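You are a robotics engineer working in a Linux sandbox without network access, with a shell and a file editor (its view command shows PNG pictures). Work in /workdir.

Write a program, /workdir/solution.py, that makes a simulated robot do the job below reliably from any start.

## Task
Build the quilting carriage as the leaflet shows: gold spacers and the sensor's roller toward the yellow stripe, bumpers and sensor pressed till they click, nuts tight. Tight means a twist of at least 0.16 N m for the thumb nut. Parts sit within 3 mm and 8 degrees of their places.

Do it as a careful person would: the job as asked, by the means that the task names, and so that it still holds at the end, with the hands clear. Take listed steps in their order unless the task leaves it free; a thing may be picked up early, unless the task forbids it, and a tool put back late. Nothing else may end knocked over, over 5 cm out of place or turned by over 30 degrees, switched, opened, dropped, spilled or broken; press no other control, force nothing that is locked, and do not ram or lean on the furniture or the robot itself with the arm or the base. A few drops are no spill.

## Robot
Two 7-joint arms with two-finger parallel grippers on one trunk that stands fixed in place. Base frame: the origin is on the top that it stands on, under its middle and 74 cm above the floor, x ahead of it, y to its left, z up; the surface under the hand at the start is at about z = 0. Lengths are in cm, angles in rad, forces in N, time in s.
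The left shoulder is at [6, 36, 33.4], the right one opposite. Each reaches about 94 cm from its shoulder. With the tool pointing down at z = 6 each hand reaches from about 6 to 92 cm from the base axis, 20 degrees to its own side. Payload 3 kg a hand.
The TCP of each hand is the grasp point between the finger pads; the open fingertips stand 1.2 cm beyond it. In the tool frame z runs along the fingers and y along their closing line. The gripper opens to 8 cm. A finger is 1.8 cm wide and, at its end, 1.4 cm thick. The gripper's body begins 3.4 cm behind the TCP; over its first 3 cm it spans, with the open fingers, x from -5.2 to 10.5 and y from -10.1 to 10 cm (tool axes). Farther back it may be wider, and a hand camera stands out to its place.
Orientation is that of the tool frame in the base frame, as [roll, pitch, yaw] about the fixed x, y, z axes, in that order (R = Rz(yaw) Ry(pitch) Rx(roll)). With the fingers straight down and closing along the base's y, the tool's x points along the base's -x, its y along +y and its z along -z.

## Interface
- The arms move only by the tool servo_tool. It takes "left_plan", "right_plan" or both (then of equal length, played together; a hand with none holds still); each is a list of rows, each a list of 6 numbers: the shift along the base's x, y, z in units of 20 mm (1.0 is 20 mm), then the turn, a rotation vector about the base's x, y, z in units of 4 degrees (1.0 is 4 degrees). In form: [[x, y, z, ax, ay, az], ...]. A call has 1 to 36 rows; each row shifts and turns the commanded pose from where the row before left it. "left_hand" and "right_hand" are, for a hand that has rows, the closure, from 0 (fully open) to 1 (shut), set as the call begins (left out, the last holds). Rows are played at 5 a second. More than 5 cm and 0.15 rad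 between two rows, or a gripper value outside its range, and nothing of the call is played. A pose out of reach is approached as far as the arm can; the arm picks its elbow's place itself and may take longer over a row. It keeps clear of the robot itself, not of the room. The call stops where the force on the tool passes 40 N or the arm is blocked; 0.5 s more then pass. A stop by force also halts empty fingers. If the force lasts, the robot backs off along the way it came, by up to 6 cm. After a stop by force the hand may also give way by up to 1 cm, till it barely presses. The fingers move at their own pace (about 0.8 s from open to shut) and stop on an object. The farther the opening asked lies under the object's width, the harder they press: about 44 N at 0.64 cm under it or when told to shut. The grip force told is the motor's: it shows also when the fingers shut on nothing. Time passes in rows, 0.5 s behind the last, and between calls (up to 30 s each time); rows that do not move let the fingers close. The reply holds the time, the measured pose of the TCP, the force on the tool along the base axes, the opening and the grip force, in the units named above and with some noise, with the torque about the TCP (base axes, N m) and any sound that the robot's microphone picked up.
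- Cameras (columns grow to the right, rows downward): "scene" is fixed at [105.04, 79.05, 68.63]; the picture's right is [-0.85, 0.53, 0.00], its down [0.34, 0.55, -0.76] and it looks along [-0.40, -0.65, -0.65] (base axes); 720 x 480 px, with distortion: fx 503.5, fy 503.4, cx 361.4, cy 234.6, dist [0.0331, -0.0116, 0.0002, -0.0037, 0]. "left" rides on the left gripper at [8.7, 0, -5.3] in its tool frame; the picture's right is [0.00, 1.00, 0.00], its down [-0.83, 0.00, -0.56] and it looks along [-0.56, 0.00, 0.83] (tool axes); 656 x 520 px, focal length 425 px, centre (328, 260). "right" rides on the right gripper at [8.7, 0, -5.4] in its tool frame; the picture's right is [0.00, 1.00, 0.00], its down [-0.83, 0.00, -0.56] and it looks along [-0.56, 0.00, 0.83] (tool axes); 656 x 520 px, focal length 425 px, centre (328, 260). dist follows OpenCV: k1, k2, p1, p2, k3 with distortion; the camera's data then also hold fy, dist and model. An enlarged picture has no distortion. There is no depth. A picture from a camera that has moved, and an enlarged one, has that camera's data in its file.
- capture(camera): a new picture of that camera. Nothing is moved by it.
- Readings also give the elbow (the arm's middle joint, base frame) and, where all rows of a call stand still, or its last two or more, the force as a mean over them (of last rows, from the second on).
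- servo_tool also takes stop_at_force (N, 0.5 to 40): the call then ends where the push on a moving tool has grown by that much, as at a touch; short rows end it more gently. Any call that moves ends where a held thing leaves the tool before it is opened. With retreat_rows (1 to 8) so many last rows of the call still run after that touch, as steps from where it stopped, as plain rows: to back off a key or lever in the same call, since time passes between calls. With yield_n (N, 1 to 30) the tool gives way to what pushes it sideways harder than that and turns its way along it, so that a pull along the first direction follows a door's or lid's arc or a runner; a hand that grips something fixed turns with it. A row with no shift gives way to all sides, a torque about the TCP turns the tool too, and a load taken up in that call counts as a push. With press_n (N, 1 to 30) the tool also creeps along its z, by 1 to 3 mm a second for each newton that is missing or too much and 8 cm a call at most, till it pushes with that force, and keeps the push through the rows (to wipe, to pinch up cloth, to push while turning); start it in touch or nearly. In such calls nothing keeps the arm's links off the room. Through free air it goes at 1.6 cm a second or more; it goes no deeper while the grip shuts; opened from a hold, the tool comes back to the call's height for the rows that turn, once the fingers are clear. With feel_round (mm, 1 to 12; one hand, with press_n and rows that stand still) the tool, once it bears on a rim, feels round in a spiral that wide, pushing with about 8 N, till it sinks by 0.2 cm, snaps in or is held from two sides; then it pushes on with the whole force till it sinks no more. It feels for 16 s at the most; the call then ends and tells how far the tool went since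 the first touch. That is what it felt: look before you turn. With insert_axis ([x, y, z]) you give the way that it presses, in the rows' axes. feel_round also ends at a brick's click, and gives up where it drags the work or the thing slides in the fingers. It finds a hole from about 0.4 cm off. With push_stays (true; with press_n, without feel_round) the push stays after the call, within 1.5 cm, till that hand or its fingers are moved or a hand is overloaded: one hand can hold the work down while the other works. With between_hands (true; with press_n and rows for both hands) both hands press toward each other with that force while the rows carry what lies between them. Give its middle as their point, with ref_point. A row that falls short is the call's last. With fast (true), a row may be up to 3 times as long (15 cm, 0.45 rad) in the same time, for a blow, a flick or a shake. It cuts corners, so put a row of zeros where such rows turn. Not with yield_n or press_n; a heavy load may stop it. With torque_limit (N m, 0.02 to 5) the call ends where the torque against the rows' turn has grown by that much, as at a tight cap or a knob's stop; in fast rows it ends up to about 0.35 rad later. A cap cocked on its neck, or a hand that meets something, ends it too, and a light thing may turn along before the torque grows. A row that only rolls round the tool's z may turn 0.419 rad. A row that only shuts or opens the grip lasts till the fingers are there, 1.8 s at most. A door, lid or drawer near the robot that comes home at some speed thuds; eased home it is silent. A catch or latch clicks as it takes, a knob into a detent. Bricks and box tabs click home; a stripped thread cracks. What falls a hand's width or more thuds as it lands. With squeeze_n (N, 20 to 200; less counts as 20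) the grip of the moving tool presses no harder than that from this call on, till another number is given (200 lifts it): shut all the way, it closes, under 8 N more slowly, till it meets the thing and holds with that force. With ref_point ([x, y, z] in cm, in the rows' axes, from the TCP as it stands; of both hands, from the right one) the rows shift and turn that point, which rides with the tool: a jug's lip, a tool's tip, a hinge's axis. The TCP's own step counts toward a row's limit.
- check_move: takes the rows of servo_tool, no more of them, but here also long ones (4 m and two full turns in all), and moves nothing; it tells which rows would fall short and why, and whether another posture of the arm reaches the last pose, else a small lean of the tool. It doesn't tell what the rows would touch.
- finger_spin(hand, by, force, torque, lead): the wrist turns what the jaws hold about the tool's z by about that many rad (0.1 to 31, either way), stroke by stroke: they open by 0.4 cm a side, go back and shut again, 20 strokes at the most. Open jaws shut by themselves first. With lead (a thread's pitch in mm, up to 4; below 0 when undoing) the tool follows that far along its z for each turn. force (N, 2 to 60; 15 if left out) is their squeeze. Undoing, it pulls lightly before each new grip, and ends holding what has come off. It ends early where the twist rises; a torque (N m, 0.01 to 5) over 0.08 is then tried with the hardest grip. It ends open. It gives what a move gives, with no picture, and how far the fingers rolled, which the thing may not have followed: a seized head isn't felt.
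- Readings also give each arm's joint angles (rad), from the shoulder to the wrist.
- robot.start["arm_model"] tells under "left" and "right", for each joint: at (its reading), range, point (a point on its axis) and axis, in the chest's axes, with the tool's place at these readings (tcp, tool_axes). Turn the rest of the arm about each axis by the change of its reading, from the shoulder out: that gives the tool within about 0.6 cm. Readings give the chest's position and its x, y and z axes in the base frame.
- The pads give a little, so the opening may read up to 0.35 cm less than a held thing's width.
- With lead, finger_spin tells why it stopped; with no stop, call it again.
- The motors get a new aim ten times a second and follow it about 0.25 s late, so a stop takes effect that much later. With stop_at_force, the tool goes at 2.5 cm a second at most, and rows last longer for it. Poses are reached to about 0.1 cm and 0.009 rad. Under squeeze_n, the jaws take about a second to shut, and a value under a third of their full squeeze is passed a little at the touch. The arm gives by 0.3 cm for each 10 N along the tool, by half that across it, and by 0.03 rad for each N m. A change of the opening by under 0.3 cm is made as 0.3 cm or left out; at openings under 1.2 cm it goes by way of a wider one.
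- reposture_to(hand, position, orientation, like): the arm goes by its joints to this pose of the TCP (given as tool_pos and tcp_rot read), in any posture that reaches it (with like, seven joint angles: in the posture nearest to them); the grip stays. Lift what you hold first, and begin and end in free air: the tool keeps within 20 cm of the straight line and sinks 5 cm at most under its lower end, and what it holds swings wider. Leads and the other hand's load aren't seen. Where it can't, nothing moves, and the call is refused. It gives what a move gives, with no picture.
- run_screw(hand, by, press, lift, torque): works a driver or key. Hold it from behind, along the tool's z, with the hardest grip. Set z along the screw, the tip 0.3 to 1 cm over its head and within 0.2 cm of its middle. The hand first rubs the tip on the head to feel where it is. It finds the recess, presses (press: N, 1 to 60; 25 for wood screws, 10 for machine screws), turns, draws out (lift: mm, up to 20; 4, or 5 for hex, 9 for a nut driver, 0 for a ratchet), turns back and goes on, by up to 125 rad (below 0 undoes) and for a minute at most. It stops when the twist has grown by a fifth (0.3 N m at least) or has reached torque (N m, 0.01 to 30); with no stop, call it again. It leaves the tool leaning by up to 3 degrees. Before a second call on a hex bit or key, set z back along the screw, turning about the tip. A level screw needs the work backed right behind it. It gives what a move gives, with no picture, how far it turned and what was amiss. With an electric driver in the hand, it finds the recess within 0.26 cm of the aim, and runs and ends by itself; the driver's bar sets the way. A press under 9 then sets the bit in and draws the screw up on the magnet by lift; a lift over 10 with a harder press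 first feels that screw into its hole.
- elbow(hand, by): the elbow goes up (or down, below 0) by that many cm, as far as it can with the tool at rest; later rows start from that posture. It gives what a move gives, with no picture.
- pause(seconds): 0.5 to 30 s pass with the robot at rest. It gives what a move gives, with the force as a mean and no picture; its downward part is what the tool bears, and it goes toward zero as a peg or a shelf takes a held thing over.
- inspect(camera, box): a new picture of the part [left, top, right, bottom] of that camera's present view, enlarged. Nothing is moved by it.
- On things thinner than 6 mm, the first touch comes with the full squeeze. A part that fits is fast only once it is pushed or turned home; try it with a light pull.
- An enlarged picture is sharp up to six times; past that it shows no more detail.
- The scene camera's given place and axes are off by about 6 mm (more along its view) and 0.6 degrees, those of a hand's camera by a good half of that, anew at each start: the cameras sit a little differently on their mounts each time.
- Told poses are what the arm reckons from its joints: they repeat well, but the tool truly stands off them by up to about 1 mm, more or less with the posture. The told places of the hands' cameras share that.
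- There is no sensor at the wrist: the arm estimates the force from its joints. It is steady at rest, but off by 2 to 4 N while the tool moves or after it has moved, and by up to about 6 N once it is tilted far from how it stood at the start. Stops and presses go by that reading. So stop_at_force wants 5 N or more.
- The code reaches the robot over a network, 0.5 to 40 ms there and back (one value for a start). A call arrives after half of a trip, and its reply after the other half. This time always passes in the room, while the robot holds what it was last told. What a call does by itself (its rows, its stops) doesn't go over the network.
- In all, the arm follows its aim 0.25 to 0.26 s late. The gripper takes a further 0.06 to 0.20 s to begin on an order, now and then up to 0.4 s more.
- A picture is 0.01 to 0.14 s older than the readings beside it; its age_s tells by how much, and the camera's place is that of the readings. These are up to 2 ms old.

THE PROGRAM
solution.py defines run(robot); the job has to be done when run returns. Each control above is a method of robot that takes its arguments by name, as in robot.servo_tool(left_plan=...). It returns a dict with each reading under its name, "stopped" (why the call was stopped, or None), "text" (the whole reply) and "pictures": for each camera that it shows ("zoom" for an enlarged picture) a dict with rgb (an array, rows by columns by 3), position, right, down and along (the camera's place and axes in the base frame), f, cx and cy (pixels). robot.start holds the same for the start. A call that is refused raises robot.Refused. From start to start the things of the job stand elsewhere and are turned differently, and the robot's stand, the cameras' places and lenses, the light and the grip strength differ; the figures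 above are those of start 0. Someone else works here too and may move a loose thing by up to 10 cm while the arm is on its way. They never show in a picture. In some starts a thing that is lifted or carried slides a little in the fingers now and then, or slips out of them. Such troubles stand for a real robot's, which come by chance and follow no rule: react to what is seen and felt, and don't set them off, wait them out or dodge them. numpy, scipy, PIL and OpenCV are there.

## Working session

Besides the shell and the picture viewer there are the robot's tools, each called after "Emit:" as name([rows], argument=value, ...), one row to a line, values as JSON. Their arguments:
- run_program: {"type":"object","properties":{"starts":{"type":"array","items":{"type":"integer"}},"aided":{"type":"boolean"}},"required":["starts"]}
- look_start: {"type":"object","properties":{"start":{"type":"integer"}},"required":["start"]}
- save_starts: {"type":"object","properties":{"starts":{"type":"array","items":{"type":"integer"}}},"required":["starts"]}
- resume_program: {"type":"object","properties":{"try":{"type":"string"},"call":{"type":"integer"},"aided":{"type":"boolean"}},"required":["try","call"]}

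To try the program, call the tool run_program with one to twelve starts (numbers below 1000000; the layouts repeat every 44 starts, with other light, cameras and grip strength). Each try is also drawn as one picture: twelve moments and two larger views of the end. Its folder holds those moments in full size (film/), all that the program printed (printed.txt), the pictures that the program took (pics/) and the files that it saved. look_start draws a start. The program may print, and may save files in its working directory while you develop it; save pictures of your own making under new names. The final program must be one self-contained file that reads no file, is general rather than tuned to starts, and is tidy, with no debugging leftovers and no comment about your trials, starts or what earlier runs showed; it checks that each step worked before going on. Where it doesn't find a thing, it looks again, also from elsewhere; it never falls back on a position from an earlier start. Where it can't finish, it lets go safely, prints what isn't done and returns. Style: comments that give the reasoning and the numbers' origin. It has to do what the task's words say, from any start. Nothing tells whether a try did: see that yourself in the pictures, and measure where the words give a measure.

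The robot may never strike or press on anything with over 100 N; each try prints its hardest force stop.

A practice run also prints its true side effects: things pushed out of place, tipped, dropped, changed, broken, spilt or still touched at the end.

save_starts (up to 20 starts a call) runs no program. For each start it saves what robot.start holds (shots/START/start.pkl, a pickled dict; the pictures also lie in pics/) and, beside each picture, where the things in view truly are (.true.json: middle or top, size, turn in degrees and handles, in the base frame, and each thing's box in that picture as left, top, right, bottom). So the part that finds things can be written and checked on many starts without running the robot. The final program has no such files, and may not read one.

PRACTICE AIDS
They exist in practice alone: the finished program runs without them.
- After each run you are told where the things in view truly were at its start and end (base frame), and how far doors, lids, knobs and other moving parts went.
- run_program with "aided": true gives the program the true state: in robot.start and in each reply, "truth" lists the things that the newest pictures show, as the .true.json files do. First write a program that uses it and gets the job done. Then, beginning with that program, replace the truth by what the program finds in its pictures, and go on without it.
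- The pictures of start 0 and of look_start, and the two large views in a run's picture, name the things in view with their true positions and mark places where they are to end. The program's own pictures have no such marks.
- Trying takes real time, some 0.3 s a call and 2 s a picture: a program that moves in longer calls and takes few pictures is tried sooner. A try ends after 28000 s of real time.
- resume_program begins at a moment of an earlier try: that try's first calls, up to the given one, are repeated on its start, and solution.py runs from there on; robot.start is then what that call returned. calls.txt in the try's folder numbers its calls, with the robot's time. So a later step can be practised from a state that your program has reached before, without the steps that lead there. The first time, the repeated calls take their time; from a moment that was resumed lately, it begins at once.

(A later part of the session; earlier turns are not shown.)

```bash
cd /workdir && cat src/f_world.py src/g_survey.py src/h_locate.py
```

```text
# ---------------------------------------------------------------- what is on the table

def box_points(x, y, z, step):
    """Points on a box's faces, no more than `step` apart."""
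    axes = [np.linspace(a, b, int(np.ceil((b - a) / step)) + 1) for a, b in (x, y, z)]
    grid = np.stack(np.meshgrid(*axes, indexing="ij"), -1).reshape(-1, 3)
    return grid[((grid == grid.min(0)) | (grid == grid.max(0))).any(1)]


# A finger is 1.8 cm wide, 1.4 cm thick at the end and thicker farther back.
FINGER = np.vstack([box_points((-0.9, 0.9), (0, 1.4), (-1.0, TIP - 0.03), 0.6),
                    box_points((-1.1, 1.1), (0.7, 2.6), (-3.4, -1.6), 1.1)])


def finger_points(gap):
    """Both fingers in the tool frame."""
    finger = FINGER + [0, gap / 2, 0]
    return np.vstack([finger, finger * [1, -1, 1]])


# The hand's underside, found by leaning it and lowering it till it touched: body, back, camera, wrist.
HAND_POINTS = np.vstack([box_points((-3.2, 3.2), (-10.2, 10.2), (-3.4, -3.4), 1.3),
                         box_points((-5.3, -5.3), (-10.2, 10.2), (-9, -4.4), 1.6),
                         box_points((3.2, 3.2), (-10.2, 10.2), (-9, -5), 2.1),
                         box_points((4.6, 9.8), (-4, 4), (-5.0, -5.0), 1.35),
                         box_points((10.6, 10.6), (-4, 4), (-9, -6), 1.6),
                         np.c_[regular(5.6, 12), np.full(12, -12)], np.c_[regular(5.6, 12), np.full(12, -18)]])
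LINK_RADII = np.array([6.5, 6.5, 7, 8, 9, 8, 7.5, 7, 5.5])    # round Arm.links; the elbow is the thickest

# The leaflet is an A3 sheet that leans back at 60 degrees; its frame lies in the middle of its lower edge.
LEAFLET_HALF, LEAFLET_TOP, LEAFLET_DEPTH, LEAFLET_FOOT = 21.0, 26.0, 15.0, 19.0
LEAFLET_FACE = np.array([np.sin(np.pi / 3), 0, np.cos(np.pi / 3)])


class Slab:
    """A board or the plate."""

    def __init__(self, pose, half, top):
        self.pose, self.half, self.top = pose, np.array(half), top

    def outside(self, points):
        """How far points lie outside its outline; below 0 inside."""
        over = np.abs((np.asarray(points)[..., :2] - self.pose.p[:2]) @ self.pose.R[:2, :2]) - self.half
        return np.linalg.norm(np.maximum(over, 0), axis=-1) + np.minimum(over.max(-1), 0)


class Part:
    """A loose part: first only a spot of its colour, later a measured pose."""

    def __init__(self, kind, pose, score=1.0, doubtful=False, located=False):
        self.kind, self.pose, self.score = kind, pose, score
        self.doubtful, self.located = doubtful, located

    @property
    def level(self):
        return self.located and self.pose.tilt < 4

    @property
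    def mountable(self):
        """Whether it can go onto the plate from how it lies."""
        return self.located and self.pose.tilt < (SENSOR_RESTS + 10 if self.kind is SENSOR else 4)

    def posts(self):
        """Upright cylinders (x, y, radius, top) that cover it."""
        kind, pose = self.kind, self.pose
        if not self.located:
            return [[*pose.p[:2], kind.radius + 0.3, pose.p[2] + kind.above + 0.6]]
        hull = pose(kind.shape.hull)
        if kind is SENSOR:
            box, roller = hull[kind.shape.hull[:, 0] < 1.48], hull[kind.shape.hull[:, 0] > 1.48]
            return [[*pose(at)[:2], r, piece[:, 2].max()]
                    for at, r, piece in (([0, -1, 0], 1.9, box), ([0, 1, 0], 1.9, box), ([2.6, 0, 0], 1.1, roller))]
        return [[*pose.p[:2], np.linalg.norm(hull[:, :2] - pose.p[:2], axis=1).max(), hull[:, 2].max()]]


class World:
    def __init__(self, plate):
        self.plate = Slab(plate, PLATE_HALF, PLATE_TOP)
        self.boards = []                            # the holder board and the tray
        self.leaflet = plate @ Pose([-15, 0, 0])    # nearer than it can stand, till it has been seen
        self.parts = []                             # loose ones
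        self.fitted = []                            # those on the plate
        self.bumps = []                             # posts for unknown things that the fingers have met
        self.chart = self.bare = self.cloth = None  # maps of the open mat and of the quilt

    @property
    def slabs(self):
        return self.boards + [self.plate]

    def on_plate(self, xy, z):
        return self.plate.pose([*xy, z])

    def move_plate(self, pose):
        for part in self.fitted:
            part.pose = pose @ self.plate.pose.inverse() @ part.pose
        self.plate.pose = pose

    def loose(self, kind):
        """How many parts of a kind are not yet fitted."""
        return kind.count - sum(part.kind is kind for part in self.fitted)

    def add(self, part):
        """Lists a part in the place of earlier signs of it."""
        self.parts = [other for other in self.parts if other.kind is not part.kind
                      or flat_distance(other.pose.p, part.pose.p) > 1.4] + [part]

    def hidden(self, points, eye):
        """Which points the fitted parts hide from an eye."""
        hidden = np.zeros(len(points), bool)
        for part in self.fitted:
            if flat_distance(points.T, part.pose.p).min() < 7:
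                hidden |= part.kind.shape.hides(part.pose.local(points), part.pose.local(eye))
        return hidden

    def screened(self, point, eye):
        """The hidden share of a 2 cm disc round a point."""
        return self.hidden(point + np.c_[regular(1.0, 8), np.zeros(8)], eye).mean()

    def way_out(self, part):
        """The level shift that takes a part from under the fitted parts that overhang it."""
        shift = np.zeros(3)
        for x, y, r, top in self.fitted_posts():
            away = (part.pose.p - [x, y, 0]) * [1, 1, 0]
            overlap = r + part.posts()[0][2] + 0.1 - np.linalg.norm(away)
            if top > part.pose.p[2] + 1.2 and overlap > np.linalg.norm(shift):
                shift = overlap * unit(away)
        return shift

    def floors_near(self, point, reach, kind):
        """The levels that the lowest point of a part within `reach` of a point may rest on."""
        outside = [(slab.outside(point), slab.top) for slab in self.slabs]
        levels = {top for distance, top in outside if distance < reach}
        if all(distance > -reach for distance, _ in outside):
            levels.add(0.0)
        if kind is WASHER and any(flat_distance(point, peg) < reach for peg in self.pegs()):
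            levels.add(PEG_TOP)
        levels |= {round(top, 2) for x, y, r, top in self.fitted_posts() if flat_distance(point, (x, y)) < r + reach - kind.radius}
        if kind is NUT and any(flat_distance(point, self.on_plate(at, 0)) < reach for at in STUDS):
            levels.add(STUD_TOP - NUT_START)
        if kind.shoulder < kind.below:    # its stem or pegs may stand in holes
            levels |= {top + kind.shoulder - kind.below for top in levels if top >= PLATE_TOP}
        return sorted(levels)

    def patch(self, box, margin):
        """The corners of a rectangle on the plate with a margin, in short pieces."""
        x0, x1, y0, y1 = np.add(box, (-margin, margin, -margin, margin))
        cuts = np.linspace(y0, y1, 12)
        return [self.plate.pose(np.c_[rectangle(x0, x1, a, b), [PLATE_TOP] * 4]) for a, b in zip(cuts, cuts[1:])]

    def pegs(self):
        return [self.boards[0].pose([*at, PEG_TOP]) for at in PEGS] if self.boards else []

    def fitted_posts(self):
        return [post for part in self.fitted for post in part.posts()]

    def posts(self, ignore=()):
        studs = [[*self.on_plate(at, 0)[:2], 0.45, STUD_TOP] for at in STUDS]
        pegs = [[*peg[:2], 0.65, PEG_TOP + 0.3] for peg in self.pegs() if all(flat_distance(peg, part.pose.p) > 1 for part in ignore)]
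        parts = [part for part in self.parts + self.fitted if part not in ignore and not part.doubtful]
        return np.array(studs + pegs + self.bumps + [post for part in parts for post in part.posts()])

    def leaflet_sheet(self):
        """The corners of the leaflet's sheet, in tiles."""
        slope = np.array([-LEAFLET_DEPTH, 0, LEAFLET_TOP])
        return [self.leaflet([(a + i) / 4 * slope + [0, (b + j) / 3 * LEAFLET_HALF, 0] for i in (0, 1) for j in (0, 1)])
                for a in range(4) for b in range(-3, 3)]

    def leaflet_room(self, points):
        q = self.leaflet.local(points)
        return np.maximum.reduce([q @ LEAFLET_FACE, np.abs(q[..., 1]) - LEAFLET_HALF,
                                  q[..., 2] - LEAFLET_TOP, -LEAFLET_FOOT - q[..., 0]])

    def room(self, points, posts, side=0.15):
        """The least room that points (..., n, 3) have over or beside the things on the table.

        Things count as solid down to the table, so room here means room all the way up too.
        `side` is the doubt about where their sides are.
        """
        z = points[..., 2]
        room = self.leaflet_room(points) - 0.8
        for slab in self.slabs:
            room = np.minimum(room, np.maximum(slab.outside(points) - side, z - slab.top))
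        low, high = points.reshape(-1, 3).min(0), points.reshape(-1, 3).max(0)
        for x, y, r, top in posts:
            if top > low[2] - 2 and low[0] - r - 2 < x < high[0] + r + 2 and low[1] - r - 2 < y < high[1] + r + 2:
                beside = np.hypot(points[..., 0] - x, points[..., 1] - y) - r - side
                room = np.minimum(room, np.maximum(beside, z - top - 0.1))
        return room.min(-1)

    def hand_room(self, arm, stance, posts):
        """The room round the hand's body, the camera and the arm."""
        hand, links = stance.pose(HAND_POINTS), arm.links(stance)
        if self.cloth is not None:
            cells = np.clip(self.chart.cell(hand), 0, np.array(self.cloth.shape) - 1)
            hand[:, 2] -= 1.0 * self.cloth[cells[:, 0], cells[:, 1]]    # the quilt is under 1 cm thick
        return min(self.room(hand, posts, side=0.7), hand[:, 2].min(),
                   (self.leaflet_room(links) - LINK_RADII).min(), links[0, 2] - LINK_RADII[0] - 3)

    def route(self, arm, goal, carried=()):
        """Stances that take the hand to a goal: up, across and down, as low as is clear. None if there are none."""
        start, posts = arm.stance, self.posts(ignore=carried)
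        fingers = np.vstack([finger_points(arm.gap), box_points((-2.4, 2.4), (-2.4, 2.4), (0, 2.3), 1.2)[:None if carried else 0]])

        def margin(stance):
            """The room beyond what travel wants: 1 cm round the hand and 0.5 cm round the fingers."""
            return min(arm.slack(stance) + 0.3, self.hand_room(arm, stance, posts) - min(1.0, stance.p[2] / 10),
                       self.room(stance.pose(fingers), posts) - 0.5)

        # At 9 cm a held part clears the finished stacks, which are 5.8 cm high.
        near = flat_distance(start.p, goal.p) < 3 and np.hypot(goal.yaw - start.yaw, goal.lean - start.lean) < 25
        for height in (0, 9, 14, 20, 28, 36)[0 if near else 1:]:
            a, b = start.at_height(max(start.p[2], height)), goal.at_height(max(goal.p[2], height))
            if arm.slack(b) < -0.3:
                break
            # Beside the leaflet the ends of the way are tight at any height; the rest need not be roomier than they.
            needed = max(-0.9, min(0, margin(a) - 0.05, margin(b) - 0.05)) if height > 9 else 0
            middle = a.toward(b, 0.5)
            out, ahead = unit((middle.p - arm.shoulder) * [1, 1, 0]), 10 * self.leaflet.R[:, 0]
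            for way in ([], [middle.shifted(14 * out)], [middle.shifted(-8 * out)],
                        [a.shifted(ahead)], [b.shifted(ahead)], [a.shifted(ahead), b.shifted(ahead)]):
                path = [a] + way + [b]
                if all(margin(step) > needed for step in steps_along(path, 2.5, 15)[:-1]) and arm.can_follow(path + [goal]):
                    return path + [goal]
        return None
# ---------------------------------------------------------------- finding things in wide pictures

def table_chart(world, per_cm):
    """A chart of the working area, which reaches about 27 cm ahead of the plate and 58 cm to its sides."""
    corners = world.plate.pose(np.c_[rectangle(-32, 28, -60, 58), np.zeros(4)])
    return Chart(corners.min(0), corners.max(0), per_cm)


def find_board(views, world, shape, half, top, side):
    """The wooden board on one side (+1 or -1) of the plate."""
    chart = table_chart(world, 2)
    maps = material_maps(views, chart, top, ("wood", "mat"))
    patches = [((-half[0], half[0], -half[1], half[1]), "wood", 1)]
    patches += surround(*half, 1.5, "wood", -0.7) + surround(*half, 1.5, "mat", 0.3)
    allowed = side * world.plate.pose.local(chart.points(0))[..., 1] > PLATE_HALF[1]
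    score, pose = find_pattern(chart, maps, patches, world.plate.pose.yaw + np.arange(-44, 45, 2), allowed)
    if score < 0.6:
        raise Trouble("a parts board is not to be seen")
    pose = fit_pose(views, shape, pose, (1, 1, 0.01, 0.01, 0.01, 3), reaches=(0.6, 0.5, 0.4, 0.3, 0.2, 0.15, 0.1))
    return Slab(pose, half, top)


def find_leaflet(views, world):
    """The leaflet's lower edge: paper behind it, and mat before it and at both ends."""
    chart = table_chart(world, 2)
    maps = material_maps(views, chart, 0, ("pale", "ground"))
    h = LEAFLET_HALF
    patches = [((-1.2, 0, -h, h), "pale", 1), ((-1.2, 0, -h, h), "ground", -1), ((0, 1.2, -h, h), "ground", 1),
               ((-1.2, 0, h, h + 3), "ground", 0.15), ((-1.2, 0, -h - 3, -h), "ground", 0.15)]
    behind = world.plate.pose.local(chart.points(0))
    allowed = (behind[..., 0] < -PLATE_HALF[0]) & (np.abs(behind[..., 1]) < 20)
    score, pose = find_pattern(chart, maps, patches, world.plate.pose.yaw + np.arange(-30, 30.1), allowed)
    log("leaflet", round(score, 2), pose.p, round(pose.yaw, 1))
    return pose if score > 1.0 else world.leaflet


def disc(per_cm, outer, inner=-1.0):
    """An averaging kernel over a disc or a ring."""
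    n = int(outer * per_cm) + 1
    r = np.hypot(*np.mgrid[-n:n + 1, -n:n + 1]) / per_cm
    kernel = ((r <= outer) & (r > inner)).astype(np.float32)
    return kernel / kernel.sum()


def find_spots(views, world):
    """For each colour, the places where a patch of it has a part's size: (score, point), the best first."""
    chart = table_chart(world, 5)
    radii = {"azure": 1.6, "crimson": 0.95, "gold": 1.0, "steel": 0.95, "white": 2.3, "purple": 1.2}
    levels, scores = (0.7, 1.4, 2.1), {colour: [] for colour in radii}

    def mean(image, *ring):
        return cv2.filter2D(image, -1, disc(chart.per_cm, *ring), borderType=cv2.BORDER_CONSTANT)

    known = world.patch(STRIPE, 0.25) + world.patch(LETTERING, 0.1) + world.leaflet_sheet()
    known += [part.pose(part.kind.shape.hull * 1.15) for part in world.fitted]
    known += [world.on_plate(at, 0) + box_points((-0.6, 0.6), (-0.6, 0.6), (3.7, STUD_TOP + 0.1), 2) for at in STUDS]
    for view in views:
        view.masked = view.silhouette(known)
    on_plate = world.plate.outside(chart.xy) < 0.1
    free = world.leaflet_room(chart.points(0)) > 0.3
    for z in levels:
        maps = material_maps(views, chart, z, (*radii, "ground"))
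        for colour, r in radii.items():
            own = maps[colour] * free
            ground = mean(np.maximum(maps["ground"], on_plate), r + 1.6, r + 0.6)
            score = mean(own, r) - 1.5 * mean(own, r + 1.2, r + 0.5)
            scores[colour].append(score * np.clip(ground / 0.5, 0, 1) * free)
    spots = {}
    for colour, r in radii.items():
        stack = np.array(scores[colour])
        best = stack.max(0)
        peaks = (best >= cv2.dilate(best, (disc(chart.per_cm, 1.5 * r) > 0).astype(np.uint8))) & (best > 0.1)
        found = sorted(((best[i, j], chart.point((i, j), levels[stack[:, i, j].argmax()])) for i, j in np.argwhere(peaks)),
                       key=lambda spot: -spot[0])
        spots[colour] = [spot for k, spot in enumerate(found) if all(flat_distance(spot[1], p) > r for _, p in found[:k])]
    return spots


def find_parts(views, world):
    """The loose parts: of each kind as many as are not yet fitted, and a few doubtful ones to fall back on."""
    spots, parts = find_spots(views, world), []
    for kind in KINDS:
        own, wanted = spots[kind.colour], world.loose(kind)
        if kind.colour == "steel":
            # Steel on a peg is a washer. Elsewhere it is rather a round spacer, unless it is the rim of a wheel.
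            wheels = [point for score, point in spots["white"] if score > 0.6]
            pegged = [min(flat_distance(point, peg) for peg in world.pegs()) < 1.2 for _, point in own]
            own = [(score * (0.5 if kind is WASHER and world.loose(ROUND) and not on_peg else 1), point) for (score, point), on_peg in zip(own, pegged)
                   if (kind is WASHER or not on_peg) and all(flat_distance(point, wheel) > 2.6 for wheel in wheels)]
            own.sort(key=lambda spot: -spot[0])
        for rank, (score, point) in enumerate(own[:wanted + 2] if wanted else []):
            parts.append(Part(kind, Pose(point), score, doubtful=rank >= wanted))
    return parts


def bare_mat(views, chart):
    """How far each place of a chart is from the mat's end, or from where it was not seen. Parts are bridged over."""
    mat = (cv2.blur(material_maps(views, chart, 0, ("mat",))["mat"], (3, 3)) > 0.5).astype(np.uint8)
    mat = cv2.morphologyEx(np.pad(mat, 10), cv2.MORPH_CLOSE, (disc(chart.per_cm, 3.5) > 0).astype(np.uint8))
    return cv2.distanceTransform(mat, cv2.DIST_L2, 3)[10:-10, 10:-10] / chart.per_cm


def cloth_map(views, chart):
    """Where the quilt lies: yellow that is far wider than a spacer or the stripe."""
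    yellow = (material_maps(views, chart, 0, ("yellow",))["yellow"] > 0.5).astype(np.uint8)
    kernel = (disc(chart.per_cm, 2.5) > 0).astype(np.uint8)
    return cv2.dilate(cv2.erode(yellow, kernel), kernel, iterations=2)
# ---------------------------------------------------------------- locating a part in close pictures

class EdgeSearch:
    """Slides outlines over a picture, to get within the 3 mm from which `fit_pose` finds its way."""

    SCALE = 16    # px to the cm; attitudes 15 degrees apart move an edge by up to 2 px at this scale

    def __init__(self, view, near, reach):
        self.view, self.zoom, self.span = view, self.SCALE / view.scale(near), int(reach * self.SCALE)
        small = cv2.resize(view.smooth, None, fx=self.zoom, fy=self.zoom, interpolation=cv2.INTER_AREA)
        small = cv2.GaussianBlur(small, (0, 0), 0.5)
        dx, dy = (cv2.Sobel(small, -1, k, 1 - k) / 8 / (small.mean(2, keepdims=True) + 20) for k in (1, 0))
        xx, xy, yy = (dx * dx).sum(2), (dx * dy).sum(2), (dy * dy).sum(2)
        strength, direction = np.clip((np.sqrt(xx + yy) - 0.03) / 0.12, 0, 1), np.arctan2(2 * xy, xx - yy) / 2
        strength *= 1 - cv2.resize(view.masked, strength.shape[::-1])
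        # The edges are sorted into eight directions. What lies far outside the picture falls on the empty margin.
        self.margin = 2 * self.span + 1
        self.channels = [np.pad(cv2.GaussianBlur(strength * np.cos(direction - k * np.pi / 8) ** 8, (0, 0), 0.7), self.margin)
                         for k in range(8)]
        # A board's edge is stronger than dull steel's, so where the ground is known, a part's middle should not be on it.
        filled = np.zeros_like(strength) if view.ground is None else cv2.resize(1 - view.ground.astype(np.float32), strength.shape[::-1])
        self.filled = np.pad(cv2.GaussianBlur(filled, (0, 0), 0.4 * self.SCALE), self.margin)

    def slide(self, shape, pose):
        """The best level shift of a pose: (score, pose)."""
        view, span, size = self.view, self.span, 2 * self.span + 1
        edges = shape.outline(pose.local(view.camera.p), every=2)
        uv, middle = view.project(pose(edges[:, :3])), view.project(pose.p)
        along = view.project(pose(edges[:, :3] + 0.01 * edges[:, 3:6])) - uv
        bins = np.round(np.arctan2(-along[:, 0], along[:, 1]) / np.pi * 8).astype(int) % 8
        cells = np.round((np.vstack([uv, middle]) + 0.5) * self.zoom - 0.5).astype(int) + self.margin - span
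        cells = np.clip(cells, 0, np.array(self.filled.shape[::-1]) - size)
        terms = zip(cells, [self.channels[k] for k in bins] + [self.filled], np.r_[edges[:, 6] / edges[:, 6].sum(), 0.3])
        score = sum(weight * channel[v:v + size, u:u + size] for (u, v), channel, weight in terms)
        shift = (np.array(np.unravel_index(score.argmax(), score.shape))[::-1] - span) / self.zoom
        return score.max(), Pose(view.on_level(middle + shift, pose.p[2]), pose.R)


def best_fit(view, shape, starts, play, **options):
    """The best of the fits from several starting poses: (support, pose)."""
    fits = [fit_pose([view], shape, start, play, **options) for start in starts]
    return max(((edge_support([view], shape, fit), fit) for fit in fits), key=lambda item: item[0])


def search(view, kind, near, floor, reach):
    """For each tilt of the kind, the poses near a point whose outlines match the picture best."""
    edges, found = EdgeSearch(view, near, reach), []
    for tilt, R in kind.attitudes():
        score, pose = edges.slide(kind.shape, Pose(view.on_level(view.project(near), floor + kind.shape.lowest(R)), R))
        found.append((score, tilt, pose))
    found.sort(key=lambda item: -item[0])
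    best = []
    for score, tilt, pose in found:
        rivals = [other.axis for t, other in best if t == tilt]
        rivals += [-axis for axis in rivals if kind.two_sided]
        if score > 0.6 * found[0][0] and len(rivals) < 3 + 2 * kind.two_sided and all(angle_between(pose.axis, axis) > 25 for axis in rivals):
            best.append((tilt, pose))
    return [pose for rank, (tilt, pose) in enumerate(best) if rank < 12 or tilt == 0]


def coverage(views, shape, pose):
    """How well the silhouette covers what is not mat, wood or plate, and leaves ground round it: -1 to 1."""
    scores = []
    for view in views:
        ground, mask = view.ground, view.silhouette([pose(corners) for corners in shape.corners])
        rim = (cv2.distanceTransform(1 - mask, cv2.DIST_L2, 3) < 0.3 * view.scale(pose.p)) & (mask == 0)
        if rim.any() and mask.any():
            hollow = ground[mask > 0].mean()    # up to 0.5 for steel, which mirrors the mat
            scores.append(ground[rim].mean() - hollow if hollow < 0.75 else -1.0)
    return np.mean(scores) if scores else 0.0


def refine(views, kind, pose, floor):
    """Fits a rough pose that rests on a floor, level if it nearly is. Gives (score, pose)."""
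    view = views[-1]
    pose = Pose(view.on_level(view.project(pose.p), floor + kind.shape.lowest(pose.R)), pose.R)
    level = min(pose.tilt, 180 - pose.tilt) < 0.5
    pose = fit_pose(views, kind.shape, pose, (0.3, 0.3, 0.3, *([0.01 if level else 10] * 2), 10), floor)
    # Most parts lie level, so that attitude gets the benefit of the doubt.
    return edge_support(views, kind.shape, pose) + 0.5 * coverage(views, kind.shape, pose) + 0.04 * level, pose


def mark_known(view, kind, near, world):
    """Marks in a picture what a part of a kind may lie on, and the edges that other things account for."""
    colours = Colours(view.smooth, view.mat)
    view.ground = colours.ground
    if world.plate.outside(near) > kind.radius + 1.6:
        return
    # On the plate a part may also lie on or before fitted ones. The stripe and the sensor's roller are as yellow as brass.
    fitted = view.silhouette([part.pose(part.kind.shape.hull * 1.05) for part in world.fitted] + world.patch(STRIPE, 0.25)) > 0
    view.ground = colours.ground | colours.black | (fitted & (colours.yellow | ~getattr(colours, kind.colour)))
    view.masked = view.silhouette(world.patch(LETTERING, 0.1))
    for part in world.fitted:
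        points = part.pose(part.kind.shape.outline(part.pose.local(view.camera.p))[:, :3])
        for pixel in view.project(points[view.shows(points, border=-9) & ~world.hidden(points, view.camera.p)]):
            cv2.circle(view.masked, pixel.round().astype(int).tolist(), int(0.16 * view.scale(near)), 1, -1)


def locate(views, kind, near, world, reach=1.6, earlier=None):
    """The best pose of a part near a point: (score, pose). The last view is searched, all are fitted."""
    if views[-1].ground is None:
        mark_known(views[-1], kind, near, world)
    floors = world.floors_near(near, reach + kind.radius, kind)
    middle = min(floors, key=lambda floor: abs(floor + kind.below - near[2]))
    poses = search(views[-1], kind, near, middle, reach) + ([] if earlier is None else [earlier])
    fits = [refine(views, kind, pose, floor) for pose in poses for floor in world.floors_near(pose.p, kind.radius, kind)]
    buried = world.hidden(np.array([pose.p for _, pose in fits]), views[-1].camera.p)
    score, pose = max(((score - 0.4 * out_of_sight, pose) for (score, pose), out_of_sight in zip(fits, buried)), key=lambda fit: fit[0])
    if kind.two_sided and pose.tilt > 90:
        pose = pose @ Pose(R=np.diag([1.0, -1, -1]))
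    return score, pose


def find_strays(view, kind, world):
    """The parts of a kind that a close picture shows on the plate and on what is fitted."""
    twins = view.silhouette([part.pose(kind.shape.hull * 1.15) for part in world.fitted if part.kind is kind])
    own = getattr(Colours(view.smooth, view.mat), kind.colour) & (twins == 0)
    scale, found = view.scale(view.on_level(view.centre, 2.5)), []
    share = cv2.blur(own.astype(np.float32), (int(2 * kind.radius * scale),) * 2)
    while share.max() > 0.1:    # a washer on its rim, seen from above, fills 0.14 of the square round it
        pixel = cv2.minMaxLoc(share)[3]
        cv2.circle(share, pixel, int(1.3 * kind.radius * scale), 0, -1)
        near = view.on_level(pixel, 2.5)
        if world.plate.outside(near) < 3 and view.shows(near[None], border=0.5 * scale)[0]:
            score, pose = locate([view], kind, near, world, 1.1)
            if score > 0.7:
                found.append(Part(kind, pose, score, located=True))
    return found
```

```bash
cd /workdir && cat src/i_plan.py
```

```text
# ---------------------------------------------------------------- planning grips and places

LEANS = (-33, -25, -15, 0, 15, 30, 42, 51)    # beyond these the camera or the hand's back meets the table
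OVER_FLOOR = 0.16          # under the fingertips; the arm's height is good to about 1 mm
DEEPEST = 1.0              # a part's middle may lie this far beyond the TCP and still be on the pads
FLAT_DEPTH = TIP + 0.05    # a washer that lies flat is planned for from here; the fingertips then feel for the floor
SETTLES = 20               # let go within this of level, a part falls level; the first to topple is a nut, at about 35
TOPPLES = 106              # up to here it stays on its side; a nut let go at 119 falls on its head
# How far beyond the TCP a level part is held: the fingertips must clear what it is to be seated on.
DEPTHS = {SENSOR: 0.62, BUMPER: 0.58, GOLD: 0.86, ROUND: 0.86, WHEEL: 0.66, WASHER: 0.9, NUT: 0.6}
STEM_TIP = np.array([0, 0, -BUMPER.below])


class Grip:
    """A way to hold a part: the stance, the opening to come down with, and the part's pose in the tool frame.

    A rough grip is not square to the part, which turns as the fingers close. It serves to get a part into the open.
    """

    def __init__(self, arm, part, stance, width, opening, room, rough):
        self.arm, self.part, self.stance = arm, part, stance
        self.width, self.opening, self.room, self.rough = width, opening, room, rough
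        self.origin = part.pose
        self.held = stance.pose.inverse() @ part.pose

    def pitch(self, lean=0.0):
        """How far the part's axis tips toward the heading when the hand leans by `lean`."""
        axis = Stance(UP, 0, lean).R @ self.held.axis
        pitch = np.degrees(np.arctan2(axis[0], axis[2]))
        return wrap(2 * pitch) / 2 if self.part.kind.two_sided else pitch

    def tilt(self, lean=0.0):
        tilt = Pose(R=Stance(UP, 0, lean).R @ self.held.R).tilt
        return min(tilt, 180 - tilt) if self.part.kind.two_sided else tilt


class Landing:
    """Where a held part is to be let go: the stance, the part's pose once it has settled, and perhaps a hole."""

    def __init__(self, stance, rest, hole=None):
        self.stance, self.rest, self.hole = stance, rest, hole


class Slot:
    """A place for a part: its seat on the plate, and the stud's tip or the holes by which it is sighted."""

    def __init__(self, kind, at, seat):
        self.kind, self.at, self.seat = kind, at, seat
        self.on_stud = kind not in (SENSOR, BUMPER)
        self.entry = STUD_TOP if self.on_stud else PLATE_TOP
        self.mark = {SENSOR: holes_shape(0.34, SENSOR_HOLES), BUMPER: holes_shape(0.44), WASHER: STACK, NUT: STACK}.get(kind, STUD)

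    def pose(self, world):
        return world.plate.pose @ Pose([*self.at, self.seat + self.kind.shoulder])

    def __str__(self):
        return f"{self.kind.name} at ({self.at[0]:g}, {self.at[1]:g}) on the plate"


def leaflet_order():
    """The leaflet's steps. Each seat is the top of the part below: 1.2, 1.6 and 0.3 cm thick."""
    slots = [Slot(SENSOR, (0, 0), PLATE_TOP)] + [Slot(BUMPER, at, PLATE_TOP) for at in BUMPER_HOLES]
    slots += [Slot(GOLD if at[0] > 0 else ROUND, at, PLATE_TOP) for at in STUDS]
    return slots + [Slot(kind, at, seat) for kind, seat in ((WHEEL, 2.2), (WASHER, 3.8), (NUT, 4.15)) for at in STUDS]


def stance_room(world, arm, stance, gaps, posts):
    """The least room round the fingers (at each gap) and the hand; below 0 if the stance won't do."""
    if arm.slack(stance) < 0.3:
        return -1.0
    fingers = stance.pose(np.vstack([finger_points(gap) for gap in gaps]))
    room = world.room(fingers, posts, side=0.1)
    return room if room < 0 else min(room, world.hand_room(arm, stance, posts) - 0.15)


def tip_drop(lean):
    """How far the lowest corner of a finger lies under the TCP."""
    return TIP * np.cos(np.radians(lean)) + 0.9 * abs(np.sin(np.radians(lean)))


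def square_lines(part):
    """(yaw, width, point between the pads) for each line along which the fingers close squarely on a part."""
    kind, pose = part.kind, part.pose
    if kind is SENSOR:    # by its ends, or by its faces if it stands on an end
        side, width = (pose.R[:, 1], kind.width) if abs(pose.R[2, 1]) < 0.5 else (pose.axis, 1.7)
        return [(bearing(side) + turn, width, pose.p) for turn in (-90, 90)]
    if min(pose.tilt, 180 - pose.tilt) < 5:
        return [(pose.yaw + turn, kind.width, pose.p) for turn in range(0, 360, kind.period or 15)]
    yaw = bearing(pose.axis)
    # A bumper is taken high on its head, so that leaning fingers clear the board when it is stood up.
    lines = [(yaw + turn, 2 * kind.radius, pose(0.4 * UP * (kind is BUMPER))) for turn in (0, 180)]
    if abs(pose.tilt - 90) < 10 and kind is not WASHER:    # on its side, it can also be taken by its ends
        lines += [(yaw + turn, kind.above + kind.below, pose((kind.above - kind.below) / 2 * UP)) for turn in (90, -90)]
    return lines


def rough_lines(part):
    """The same for any direction, and also a little off the part's middle."""
    lines = []
    for yaw, aside in itertools.product(range(0, 360, 15), (0, -0.35, 0.35, -0.7, 0.7)):
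        across = (part.kind.shape.hull @ part.pose.R.T) @ heading(yaw + 90)
        middle = part.pose.p + (across.max() + across.min()) / 2 * heading(yaw + 90) + aside * heading(yaw)
        lines.append((yaw, np.ptp(across), middle))
    # A washer on its rim must not turn flat to the pads: it is too thin to be told from empty fingers.
    return [line for line in lines if part.kind is not WASHER or line[1] > 1.9]


def grips(world, part, arms, leans=LEANS, rough=False):
    """All grips on a part that leave room round the hand, each as deep as the things round it allow."""
    kind, posts, found = part.kind, world.posts(ignore=[part]), []
    # The very tips will do for a washer. They also get a nut from between the stacks, over which the hand has to stay.
    by_tips = kind is WASHER or (kind is NUT and rough and part.pose.tilt > 175)
    for arm, (yaw, width, middle), lean in itertools.product(arms, (rough_lines if rough else square_lines)(part), leans):
        # A leaning finger reaches lowest with one corner, so the part is taken toward that corner.
        # The sensor stands high enough without that, and has to be pressed in its middle.
        aside = 0 if kind is SENSOR else -0.55 * np.clip(lean / 20, -1, 1)
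        for depth in sorted({DEPTHS[kind], 0.75, 0.88, DEEPEST}) + ([FLAT_DEPTH] if by_tips and lean == 0 else []):
            stance = Stance.placing(np.array([aside, 0, depth]), middle, yaw, lean)
            stance.yaw = arm.unwound(stance.p, yaw)
            if depth < DEPTHS[kind] or stance.p[2] - tip_drop(lean) < OVER_FLOOR - 0.03:
                continue
            rooms = [(stance_room(world, arm, stance, (width, width + play), posts), width + play) for play in (1.2, 0.6)]
            room, opening = rooms[0] if rooms[0][0] > min(0.15, rooms[1][0] - 0.01) else rooms[1]
            if room > 0.1:
                found.append(Grip(arm, part, stance, width, opening, room, rough))
                break
    return found


def finger_room(world, grip):
    """How far (cm, up to 1.5) the open fingers stay from other parts and from studs."""
    fingers = grip.stance.pose(finger_points(grip.opening))
    posts = world.posts(ignore=[grip.part])
    beside = np.hypot(fingers[:, None, 0] - posts[:, 0], fingers[:, None, 1] - posts[:, 1]) - posts[:, 2]
    return min(1.5, np.maximum(beside, fingers[:, None, 2] - posts[:, 3]).min())


def effort(arm, stance):
    """A small cost for far turning, for changing arms and for the ends of the reach."""
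    slack = arm.slack(stance)
    return abs(stance.yaw - arm.stance.yaw) / 400 + 0.2 * arm.parked + 0.3 * max(0, 2.5 - slack) + 0.04 * max(0, 8 - slack)


def lean_cost(lean):
    return (lean / (33 if lean < 0 else 51)) ** 4


def grip_cost(world, grip):
    """Deep, upright and central grips with room to spare and a free view are the best."""
    return effort(grip.arm, grip.stance) + lean_cost(grip.stance.lean) + 3 * (grip.held.p[2] - DEPTHS[grip.part.kind]) \
        - 0.5 * finger_room(world, grip) - 2 * min(grip.room, 0.15) + 0.4 * (grip.opening - grip.width < 1) \
        + grip.rough * (abs(grip.held.p[0]) + grip.width / 2) + world.screened(grip.origin.p, grip.stance.pose(CAMERA_AT) + 5 * UP)


def stances_over(world, grip, point, leans, yaws, in_part=(0, 0, 0)):
    """(stance, room) for each way to bring a point of the held part to a point of the world."""
    posts, arm, found = world.posts(ignore=[grip.part]), grip.arm, []
    for yaw, lean in itertools.product(yaws, leans):
        stance = Stance.placing(grip.held(in_part), point, yaw, lean)
        stance.yaw = arm.unwound(stance.p, yaw)
        found.append((stance, stance_room(world, arm, stance, (grip.width + 0.9,), posts)))
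    return [(stance, room) for stance, room in found if room > 0.08]


def release_height(grip, slot):
    """The TCP's height for letting go. The fingertips stop 1.5 mm over the seat, so a washer falls the last of the way."""
    return max(slot.seat + slot.kind.shoulder + grip.held.p[2] + 0.03, slot.seat + TIP + 0.15)


def mounting_stance(world, grip, slot):
    """The best stance for seating a held part, or None."""
    arm, seated = grip.arm, slot.pose(world)
    if slot.kind is SENSOR:
        yaws = [seated.yaw - Pose(R=Stance(UP, 0).R @ grip.held.R).yaw]
    else:
        yaws = grip.stance.yaw + np.arange(0, 360, 15)
    # Tried a little high, since the fingers do come close to the plate and to the parts below.
    raised = release_height(grip, slot) + 0.2 - (seated.p[2] + grip.held.p[2])
    options = [(stance, room) for stance, room in stances_over(world, grip, seated.p + raised * UP, (0,), yaws)
               if arm.slack(stance.at_height(10)) > 0.3]

    def cost(option):
        stance, room = option
        twist = stance.yaw - arm.middle_yaw(stance.p)
        # A nut is to get a long first stroke, clockwise.
        return abs(stance.yaw - grip.stance.yaw) / 400 - min(room, 0.4) + (abs(twist - 70) / 100 if slot.kind is NUT else abs(twist) / 600)

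    return min(options, key=cost)[0] if options else None


def mounting_plans(world, part, slot, arms):
    """Grips along a part's axis by which it goes onto the plate; they have no landing."""
    point = slot.pose(world).p
    arms = [arm for arm in arms if arm.slack(Stance(point + UP, arm.middle_yaw(point))) > 0]
    leans = (0,) if part.level else (part.pose.tilt, -part.pose.tilt)
    for grip in sorted(grips(world, part, arms, leans), key=lambda grip: grip_cost(world, grip)):
        deep = grip.held.p[2] < DEPTHS[part.kind] + 0.2 or part.kind is WASHER
        if deep and grip.tilt() < 5 and mounting_stance(world, grip, slot):
            yield grip, None


def hole_landing(world, grip):
    """Stands a held bumper in a spare hole of the holder board. The stem's play lets it right itself from 20 degrees."""
    options = []
    for at in HOLDER_HOLES:
        hole = world.boards[0].pose([*at, HOLDER_TOP])
        others = world.posts(ignore=[grip.part])
        if (np.hypot(*(others[:, :2] - hole[:2]).T) - others[:, 2]).min() < 1.5:
            continue
        leans = [lean for lean in range(-38, 40, 4) if grip.tilt(lean) < 16]
        for stance, room in stances_over(world, grip, hole - 0.4 * UP, leans, range(0, 360, 15), STEM_TIP):
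            cost = grip.tilt(stance.lean) / 15 - 2 * min(room, 0.6) + effort(grip.arm, stance)
            options.append((cost, len(options), Landing(stance, Pose(hole + BUMPER.shoulder * UP), hole)))
    return min(options)[2] if options else None


def standing_plans(world, part, arms):
    """Ways to stand a lying bumper up: taken with the hand leaning far one way, put in with it leaning the other."""
    leans = [lean for lean in (51, 46, 41, 30, 15) if part.pose.tilt - lean < 52]
    steep = [grip for grip in grips(world, part, arms, leans) if grip.tilt(-38) < 16 or grip.tilt(0) < 40]
    for grip in sorted(steep, key=lambda grip: grip.tilt(-33) / 15 - 2 * min(grip.room, 0.3) + effort(grip.arm, grip.stance)):
        landing = hole_landing(world, grip)
        if landing:
            yield grip, landing


def free_spots(world, part, arm, lean):
    """Flat, bare places on the mat or the tray within an arm's reach: the roomiest and handiest first, 5 cm apart."""
    points = world.chart.points(0)[::4, ::4].reshape(-1, 3)
    on_tray = -world.boards[1].outside(points)
    on_mat = np.minimum.reduce([world.bare[::4, ::4].ravel() - 2] + [slab.outside(points) for slab in world.slabs])
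    points[on_tray > 0, 2] = TRAY_TOP
    posts = world.posts(ignore=[part])
    others = (np.hypot(points[:, None, 0] - posts[:, 0], points[:, None, 1] - posts[:, 1]) - posts[:, 2]).min(1)
    radius = np.minimum.reduce([np.maximum(on_tray, on_mat), others, world.leaflet_room(points) - 4])
    merit = np.minimum(radius, 6.5) - 0.05 * flat_distance(points.T, world.plate.pose.p) - 0.02 * flat_distance(points.T, part.pose.p)
    spots = []
    for k in np.argsort(-merit):
        point = points[k]
        if radius[k] > part.kind.radius + 2 and len(spots) < 14 and all(flat_distance(point, other) > 5 for other in spots + [part.pose.p]) \
                and any(arm.slack(Stance(point + 5 * UP, arm.middle_yaw(point) + turn, lean)) > 2 for turn in (-135, -45, 45, 135)):
            spots.append(point)
    return spots


def flat_landings(world, grip, lean):
    """Ways to lay a held part in a free place with the hand at a lean."""
    kind, arm = grip.part.kind, grip.arm
    R = Stance(UP, 0, lean).R
    height = max(kind.shape.lowest(R @ grip.held.R) + 0.05, tip_drop(lean) + OVER_FLOOR + (R @ grip.held.p)[2])
    for point in free_spots(world, grip.part, arm, lean):
        options = stances_over(world, grip, point + height * UP, (lean,), range(0, 360, 30))
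        options.sort(key=lambda option: abs(option[0].yaw - grip.stance.yaw) / 400 - 3 * min(option[1], 0.3))
        # Once a round part lies level its yaw is of no account.
        for stance, _ in options[:1 if grip.tilt(lean) < SETTLES and not kind.period else None]:
            rest = stance.R @ grip.held.R
            if grip.tilt(lean) < SETTLES:
                rest = turn_z(Pose(R=rest).yaw) @ spin([0, np.radians(SENSOR_RESTS if kind is SENSOR else 0), 0])
            if arm.slack(stance.shifted(5 * UP)) > 0.5:
                yield Landing(stance, Pose(point + kind.shape.lowest(rest) * UP, rest))


def relaying_plans(world, part, arms, suits, rough=False):
    """Ways to lay a part in a free place, turned toward level as far as two leans of the hand allow."""
    options = []
    for grip in grips(world, part, arms, (-25, 0, 20, 40) if rough else LEANS, rough):
        cost = grip_cost(world, grip)
        for lean in [grip.stance.lean] + ([] if rough else list(range(-34, 52, 5))):
            left = grip.tilt(lean)
            # A bumper does not stand without a hole, so it is laid on its side.
            unrest = abs(left - 90) / 15 if part.kind is BUMPER else left / 15 + 5 * (left > SETTLES) + 5 * (left > TOPPLES)
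            options.append((cost + lean_cost(lean) + unrest, len(options), grip, lean))
    tried = set()
    for _, _, grip, lean in sorted(options):
        way = (grip.arm.side, round(lean / 15), round(grip.stance.yaw / 90) if part.level else round(grip.pitch(lean) / 30))
        if way not in tried and len(tried) < 12:
            tried.add(way)
            for landing in itertools.islice(flat_landings(world, grip, lean), 60):
                if rough or suits(landing.rest):
                    yield grip, landing
                    break


def plans(world, part, slot, arms):
    """(grip, landing) pairs that bring a part nearer to its slot, the best first. No slot: just out of the way."""
    def next_plans():
        if part.mountable:
            return mounting_plans(world, part, slot, arms)
        return standing_plans(world, part, arms if part.kind is BUMPER else [])

    def suits(rest):
        """Whether the next step could be made from there, with room to spare."""
        actual, part.pose = part.pose, rest
        try:
            return not (part.mountable or part.kind is BUMPER) or any(grip.room > 0.15 for grip, _ in itertools.islice(next_plans(), 3))
        finally:
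            part.pose = actual

    if slot is not None:
        yield from next_plans()
        yield from relaying_plans(world, part, arms, suits)
    yield from relaying_plans(world, part, arms, lambda rest: True)
    yield from relaying_plans(world, part, arms, None, rough=True)
```

```bash
cd /workdir && cat src/k_build.py; cat src/x_drop.py
```

```text
# ---------------------------------------------------------------- getting about and looking round

def fit_plate(view, shape, guess, loosely=False):
    """The plate's pose from one wide picture, or None; `loosely` while the camera's own pose is in doubt."""
    play = (1, 1, 0.6, 1, 1, 2) if loosely else (1, 1, 0.05, 0.05, 0.05, 2)
    edges = EdgeSearch(view, guess.p, 2.0)
    starts = [edges.slide(shape, rough @ Pose(z * UP, turn_z(turn))) for rough in (guess, spot_plate([view])) if rough is not None
              for z in ((-0.6, 0, 0.6) if loosely else (0,)) for turn in (-3, -1.5, 0, 1.5, 3)]
    starts = [pose for _, pose in sorted(starts, key=lambda item: -item[0])[:5]]
    support, pose = best_fit(view, shape, starts, play, reaches=(0.4, 0.4, 0.3, 0.3, 0.2, 0.15, 0.1, 0.08))
    log("plate", round(support, 2), pose.p, round(pose.yaw, 2))
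    return pose if support > (0.65 if loosely else 0.5) else None


def solve_mount(sightings):
    """The camera's correction and the plate's pose that make (told camera, plate, doubt) sightings agree."""
    def plate(x):
        return Pose(x[6:9], spin([x[10], x[11], 0]) @ turn_z(x[9]))

    def misses(x):
        out = [x[:3] / 0.35, x[3:6] / 0.006, x[8:9] / 0.1, x[10:] / 0.003]    # the stated play of mounts and arms
        for told, seen, doubt in sightings:
            miss = plate(x).inverse() @ told @ Pose(x[:3], spin(x[3:6])) @ told.inverse() @ seen
            out += [miss.p / doubt, Rotation.from_matrix(miss.R).as_rotvec() / 0.002]
        return np.concatenate(out)

    x = least_squares(misses, np.r_[np.zeros(6), sightings[0][1].p, sightings[0][1].yaw, 0, 0], x_scale="jac").x
    x = least_squares(misses, x, x_scale="jac", loss="soft_l1").x
    log("calib", x.round(3), np.abs(misses(x)[9:]).max().round(2), len(sightings))
    if np.abs(misses(x)[9:]).max() > 10:
        raise Trouble("the plate did not stay put while a camera was calibrated")
    return Pose(x[:3], spin(x[3:6])), Pose(x[6:9], turn_z(x[9]))


class Rig:
    """The two arms at the table. One works at a time while the other waits at its side."""

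    def __init__(self, robot):
        self.robot = robot
        self.arms = [Arm(robot, "left"), Arm(robot, "right")]
        self.world = None
        self.grip = None    # on what is being carried
        self.plate_moved = False
        self.tours = 0
        self.failures = []    # the places where fetching a part went wrong
        self.searched = None  # the kind for which the plate has been searched since the last survey

    def park(self, arm):
        """Takes a hand aside and unwinds its arm. Where no straight way leads there, it rises and goes by its joints."""
        if not arm.parked:
            aside = Stance(arm.shoulder * [1, 1, 0] + [33, 22 * arm.sign, 34], 20 * arm.sign)
            path = self.world.route(arm, aside)
            rises = ([arm.stance.at_height(z)] for z in (36, 30, 24))
            arm.move(path or next(filter(arm.can_follow, rises), [arm.stance]))
            if (not path or abs(arm.joints[2]) > 0.4) and not arm.reposture(aside) and not path:
                raise Trouble(f"the {arm.side} hand cannot be taken aside")
            arm.parked = True

    def go(self, arm, goal, opening=None):
        """Takes a hand to a stance, if there is a way there."""
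        for other in self.arms:
            if other is not arm:
                self.park(other)
        path = self.world.route(arm, goal, [self.grip.part] if self.grip else [])
        if path is not None:
            arm.move(path, opening)
            if arm.sag > 4:
                arm.lift_elbow()
        return path is not None

    def face(self, point, distance, leans=(10, 25, -10, 45, -25), unlike=()):
        """Aims a hand camera at a point, with the least moving and from another side than the views `unlike`."""
        for arm in self.arms:
            # Long travel winds up the third joint, and that swings the elbow down toward the leaflet.
            if abs(arm.joints[2]) > 1.0:
                self.park(arm)
        options, posts = [], self.world.posts()
        for arm, yaw, (rank, lean) in itertools.product(self.arms, range(0, 360, 20), enumerate(leans)):
            # The fingers hide the picture's foot, so the point is put a little above its middle.
            stance = Stance.placing(CAMERA_AT + distance * (CAMERA_LOOKS + [0.1, 0, 0.07]), point, yaw, lean)
            stance.yaw = arm.unwound(stance.p, yaw)
            eye = stance.pose(CAMERA_AT)
            if arm.slack(stance) > 0.5 and all(angle_between(eye - point, view.camera.p - point) > 18 for view in unlike) \
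                    and self.world.hand_room(arm, stance, posts) > 1.5:
                cost = abs(stance.yaw - arm.stance.yaw) / 6 + flat_distance(stance.p, arm.stance.p) / 3 + 20 * rank
                cost += 12 * arm.parked + 4 * max(0, 4 - arm.slack(stance)) + 120 * self.world.screened(point, eye)
                options.append((cost, len(options), arm, stance))
        refusals = dict.fromkeys(self.arms, 0)
        for _, _, arm, stance in sorted(options):
            if refusals[arm] < 4 and self.go(arm, stance):
                return arm
            refusals[arm] += 1
        raise Trouble("no hand camera gets a view of the place")

    def find_plate(self):
        """Finds the plate in the start's pictures, else in new ones from higher up."""
        plate = spot_plate([View(picture) for picture in self.robot.start["pictures"].values()])
        for out in (0, 10, -8):
            if plate is not None:
                break
            views = [View(self.robot.capture(camera="scene")["pictures"]["scene"])]
            for arm in self.arms:
                arm.move([arm.stance.at_height(38), Stance([42 + out, 8 + 24 * arm.sign, 42], -20 * arm.sign, 10)])
                views.append(arm.look())
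            plate = spot_plate(views)
        if plate is None:
            raise Trouble("the carriage plate is not to be seen")
        self.world = World(plate)

    def check_plate(self):
        """Measures the plate anew, for it is not fixed."""
        world, views = self.world, []
        shape = plate_shape([(*world.plate.pose.local([x, y, 0])[:2], r, top) for x, y, r, top in world.fitted_posts()])
        for distance in (28, 28, 38):
            views.append(self.face(world.on_plate((0, 0), 2), distance, unlike=views).look())
            pose = fit_plate(views[-1], shape, world.plate.pose)
            if pose is not None:
                self.plate_moved = False
                return world.move_plate(Pose(pose.p * [1, 1, 0], turn_z(pose.yaw)))
        raise Trouble("the carriage plate is not to be seen")

    def calibrate(self, arm):
        """Finds how the camera truly sits on the hand.

        The hand turns over the plate about its own axis. That moves the last joint alone, so the
        arm's errors stay the same; two leaning views, in which they do not, tell the camera's height.
        """
        over, views, sightings = self.world.on_plate((0, 0), 17), [], []
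        for turn, lean in ((-130, 0), (-45, 0), (45, 0), (130, 0), (130, 22), (130, -18)):
            stance = Stance(over, arm.middle_yaw(over) - turn * arm.sign, lean)
            if self.go(arm, stance.shifted(0.3 * lean * heading(stance.yaw))):
                views.append(arm.look())
                pose = fit_plate(views[-1], plate_shape(), sightings[-1][1] if sightings else self.world.plate.pose, loosely=True)
                if pose is not None:
                    sightings.append((views[-1].told, pose, 0.06 if lean else 0.015))
                    self.world.plate.pose = Pose(pose.p * [1, 1, 0], turn_z(pose.yaw))
        if len(sightings) < 4:
            raise Trouble(f"too few views of the plate to calibrate the {arm.side} camera")
        arm.correction, plate = solve_mount(sightings)
        arm.mat = np.median([view.mat for view in views], 0)
        # The plate lies on z = 0, so the height found for it is the arm's own error.
        arm.bias = arm.bias - plate.p[2] * UP
        arm.read(arm.reply)
        arm.take_stock()
        self.world.plate.pose = Pose(plate.p * [1, 1, 0], plate.R)

    def view_of(self, point):
        """A wide picture round a point, about 13 px to the cm, in a list; empty if no camera gets there."""
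        try:
            return [self.face(point, 33, leans=(22, 8, -10, 40, -25)).look()]
        except Trouble as trouble:
            print(f"one place was left out of the tour: {trouble}")
            return []

    def tour(self):
        """Eight pictures spread over the working area; each tour looks from other places."""
        offset = ((0, 0), (3, 8), (-4, -7))[self.tours % 3]
        self.tours += 1
        stops = [(x, y) for k, y in enumerate((42, 15, -12, -39)) for x in ((-11, 10) if k % 2 else (10, -11))]
        return [view for stop in stops for view in self.view_of(self.world.on_plate(np.add(stop, offset), 0))]

    def fill_gaps(self, views):
        """Adds pictures of the largest patches of the working area that the views show badly or not at all."""
        world = self.world
        points = world.plate.pose([[x, y, 1] for x in range(-28, 25, 2) for y in range(-54, 53, 2)])
        points, known = points[(world.leaflet_room(points) > 1) & (points[:, 0] > 0)], 0
        for _ in range(6):
            for view in views[known:]:
                hidden = view.sample(view.silhouette(world.leaflet_sheet()), view.project(points)[None])[0] > 0
                points = points[~view.shows(points, border=25) | hidden | (np.linalg.norm(points - view.camera.p, axis=1) > 55)]
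                if len(points) < 6:
                    return
            near, known = np.linalg.norm(points[:, None] - points, axis=2) < 10, len(views)
            patch = near[near.sum(1).argmax()]
            if patch.sum() < 6:
                return
            log("gap", points[patch].mean(0), patch.sum(), len(points))
            views += self.view_of(points[patch].mean(0))
            if patch.all():
                return
            points = points[~patch]

    def survey(self):
        """Looks over the table and lists what is on it."""
        world, views = self.world, self.tour()
        world.leaflet = find_leaflet(views, world)
        self.fill_gaps(views)
        world.boards = [find_board(views, world, HOLDER, HOLDER_HALF, HOLDER_TOP, 1),
                        find_board(views, world, TRAY, TRAY_HALF, TRAY_TOP, -1)]
        world.chart = table_chart(world, 2)
        world.bare, world.cloth = bare_mat(views, world.chart), cloth_map(views, world.chart)
        world.parts, world.bumps, self.searched = find_parts(views, world), [], None
        log("survey", [(part.kind.name[:4], round(float(part.score), 2), part.pose.p[:2].round().tolist()) for part in world.parts if part.score > 0.3])


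def run(robot):
    job = Job(robot)
    rng = np.random.default_rng(int(abs(robot.start["left_tool_pos"][0]) * 100))
    sight0, dropped = Job.sight, set()
    current = [None]
    def tell(arm, kind):
        T = robot.capture(camera=arm.side).get("truth", [])
        P = job.world.plate.pose
        log("TRUTH", [(P.local(t["centre"]).round(1).tolist(), t["tilt"]) for t in T if kind.name.split()[-1] in t["name"] and job.world.plate.outside(np.array(t["centre"])) < 6])
    def sight1(self, mark, pose):
        kind, arm = self.grip.part.kind, self.grip.arm
        if kind in (NUT, WASHER, WHEEL) and current[0] not in dropped and (kind is not WHEEL or rng.random() < 0.4):
            dropped.add(current[0])
            mode = rng.random()
            if mode < 0.3:
                arm.move([arm.stance.shifted([rng.normal() * 0.1, rng.normal() * 0.1, rng.uniform(-1, 1)])])
                arm.set_fingers(arm.gap + 1)
            else:
                P = job.world.plate.pose
                at = P([*(current[0].at + rng.normal(size=2) * 1.2 if mode < 0.6 else rng.uniform(-1, 1, 2) * (8, 12)), 9])
                arm.move([arm.stance.at_height(9), Stance(at, arm.stance.yaw)])
                if mode > 0.8:
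                    arm.move([arm.stance.shifted(5 * heading(rng.uniform(0, 360)))], arm.gap + 1.5, shift=2.5)
                else:
                    arm.set_fingers(arm.gap + 1)
                if flat_distance(arm.pose.p, pose.p) > 2:
                    self.placed = None
            log("DROP", round(mode, 2), job.world.plate.pose.local(arm.pose.p))
            arm.move([arm.stance.at_height(16)])
            tell(arm, kind)
            raise Missing("INJECTED drop")
        return sight0(self, mark, pose)
    Job.sight = sight1
    job.insist(job.find_plate, 3)
    for arm in job.arms[::-1]:
        job.insist(lambda: job.calibrate(arm), 3)
    job.insist(job.survey, 3)
    # the nuts are only started and given one chunk, to save time
    global THREAD
    for slot in leaflet_order():
        current[0] = slot
        if not job.insist(lambda: job.fit(slot), 8):
            log("LOST", slot)
            job.placed = None
            job.insist(lambda: job.recover(None), 2)
            if slot.kind not in (WASHER, NUT):
                break
    job.insist(job.withdraw, 2)
    log("DONE", round(time.time() - T0))
```

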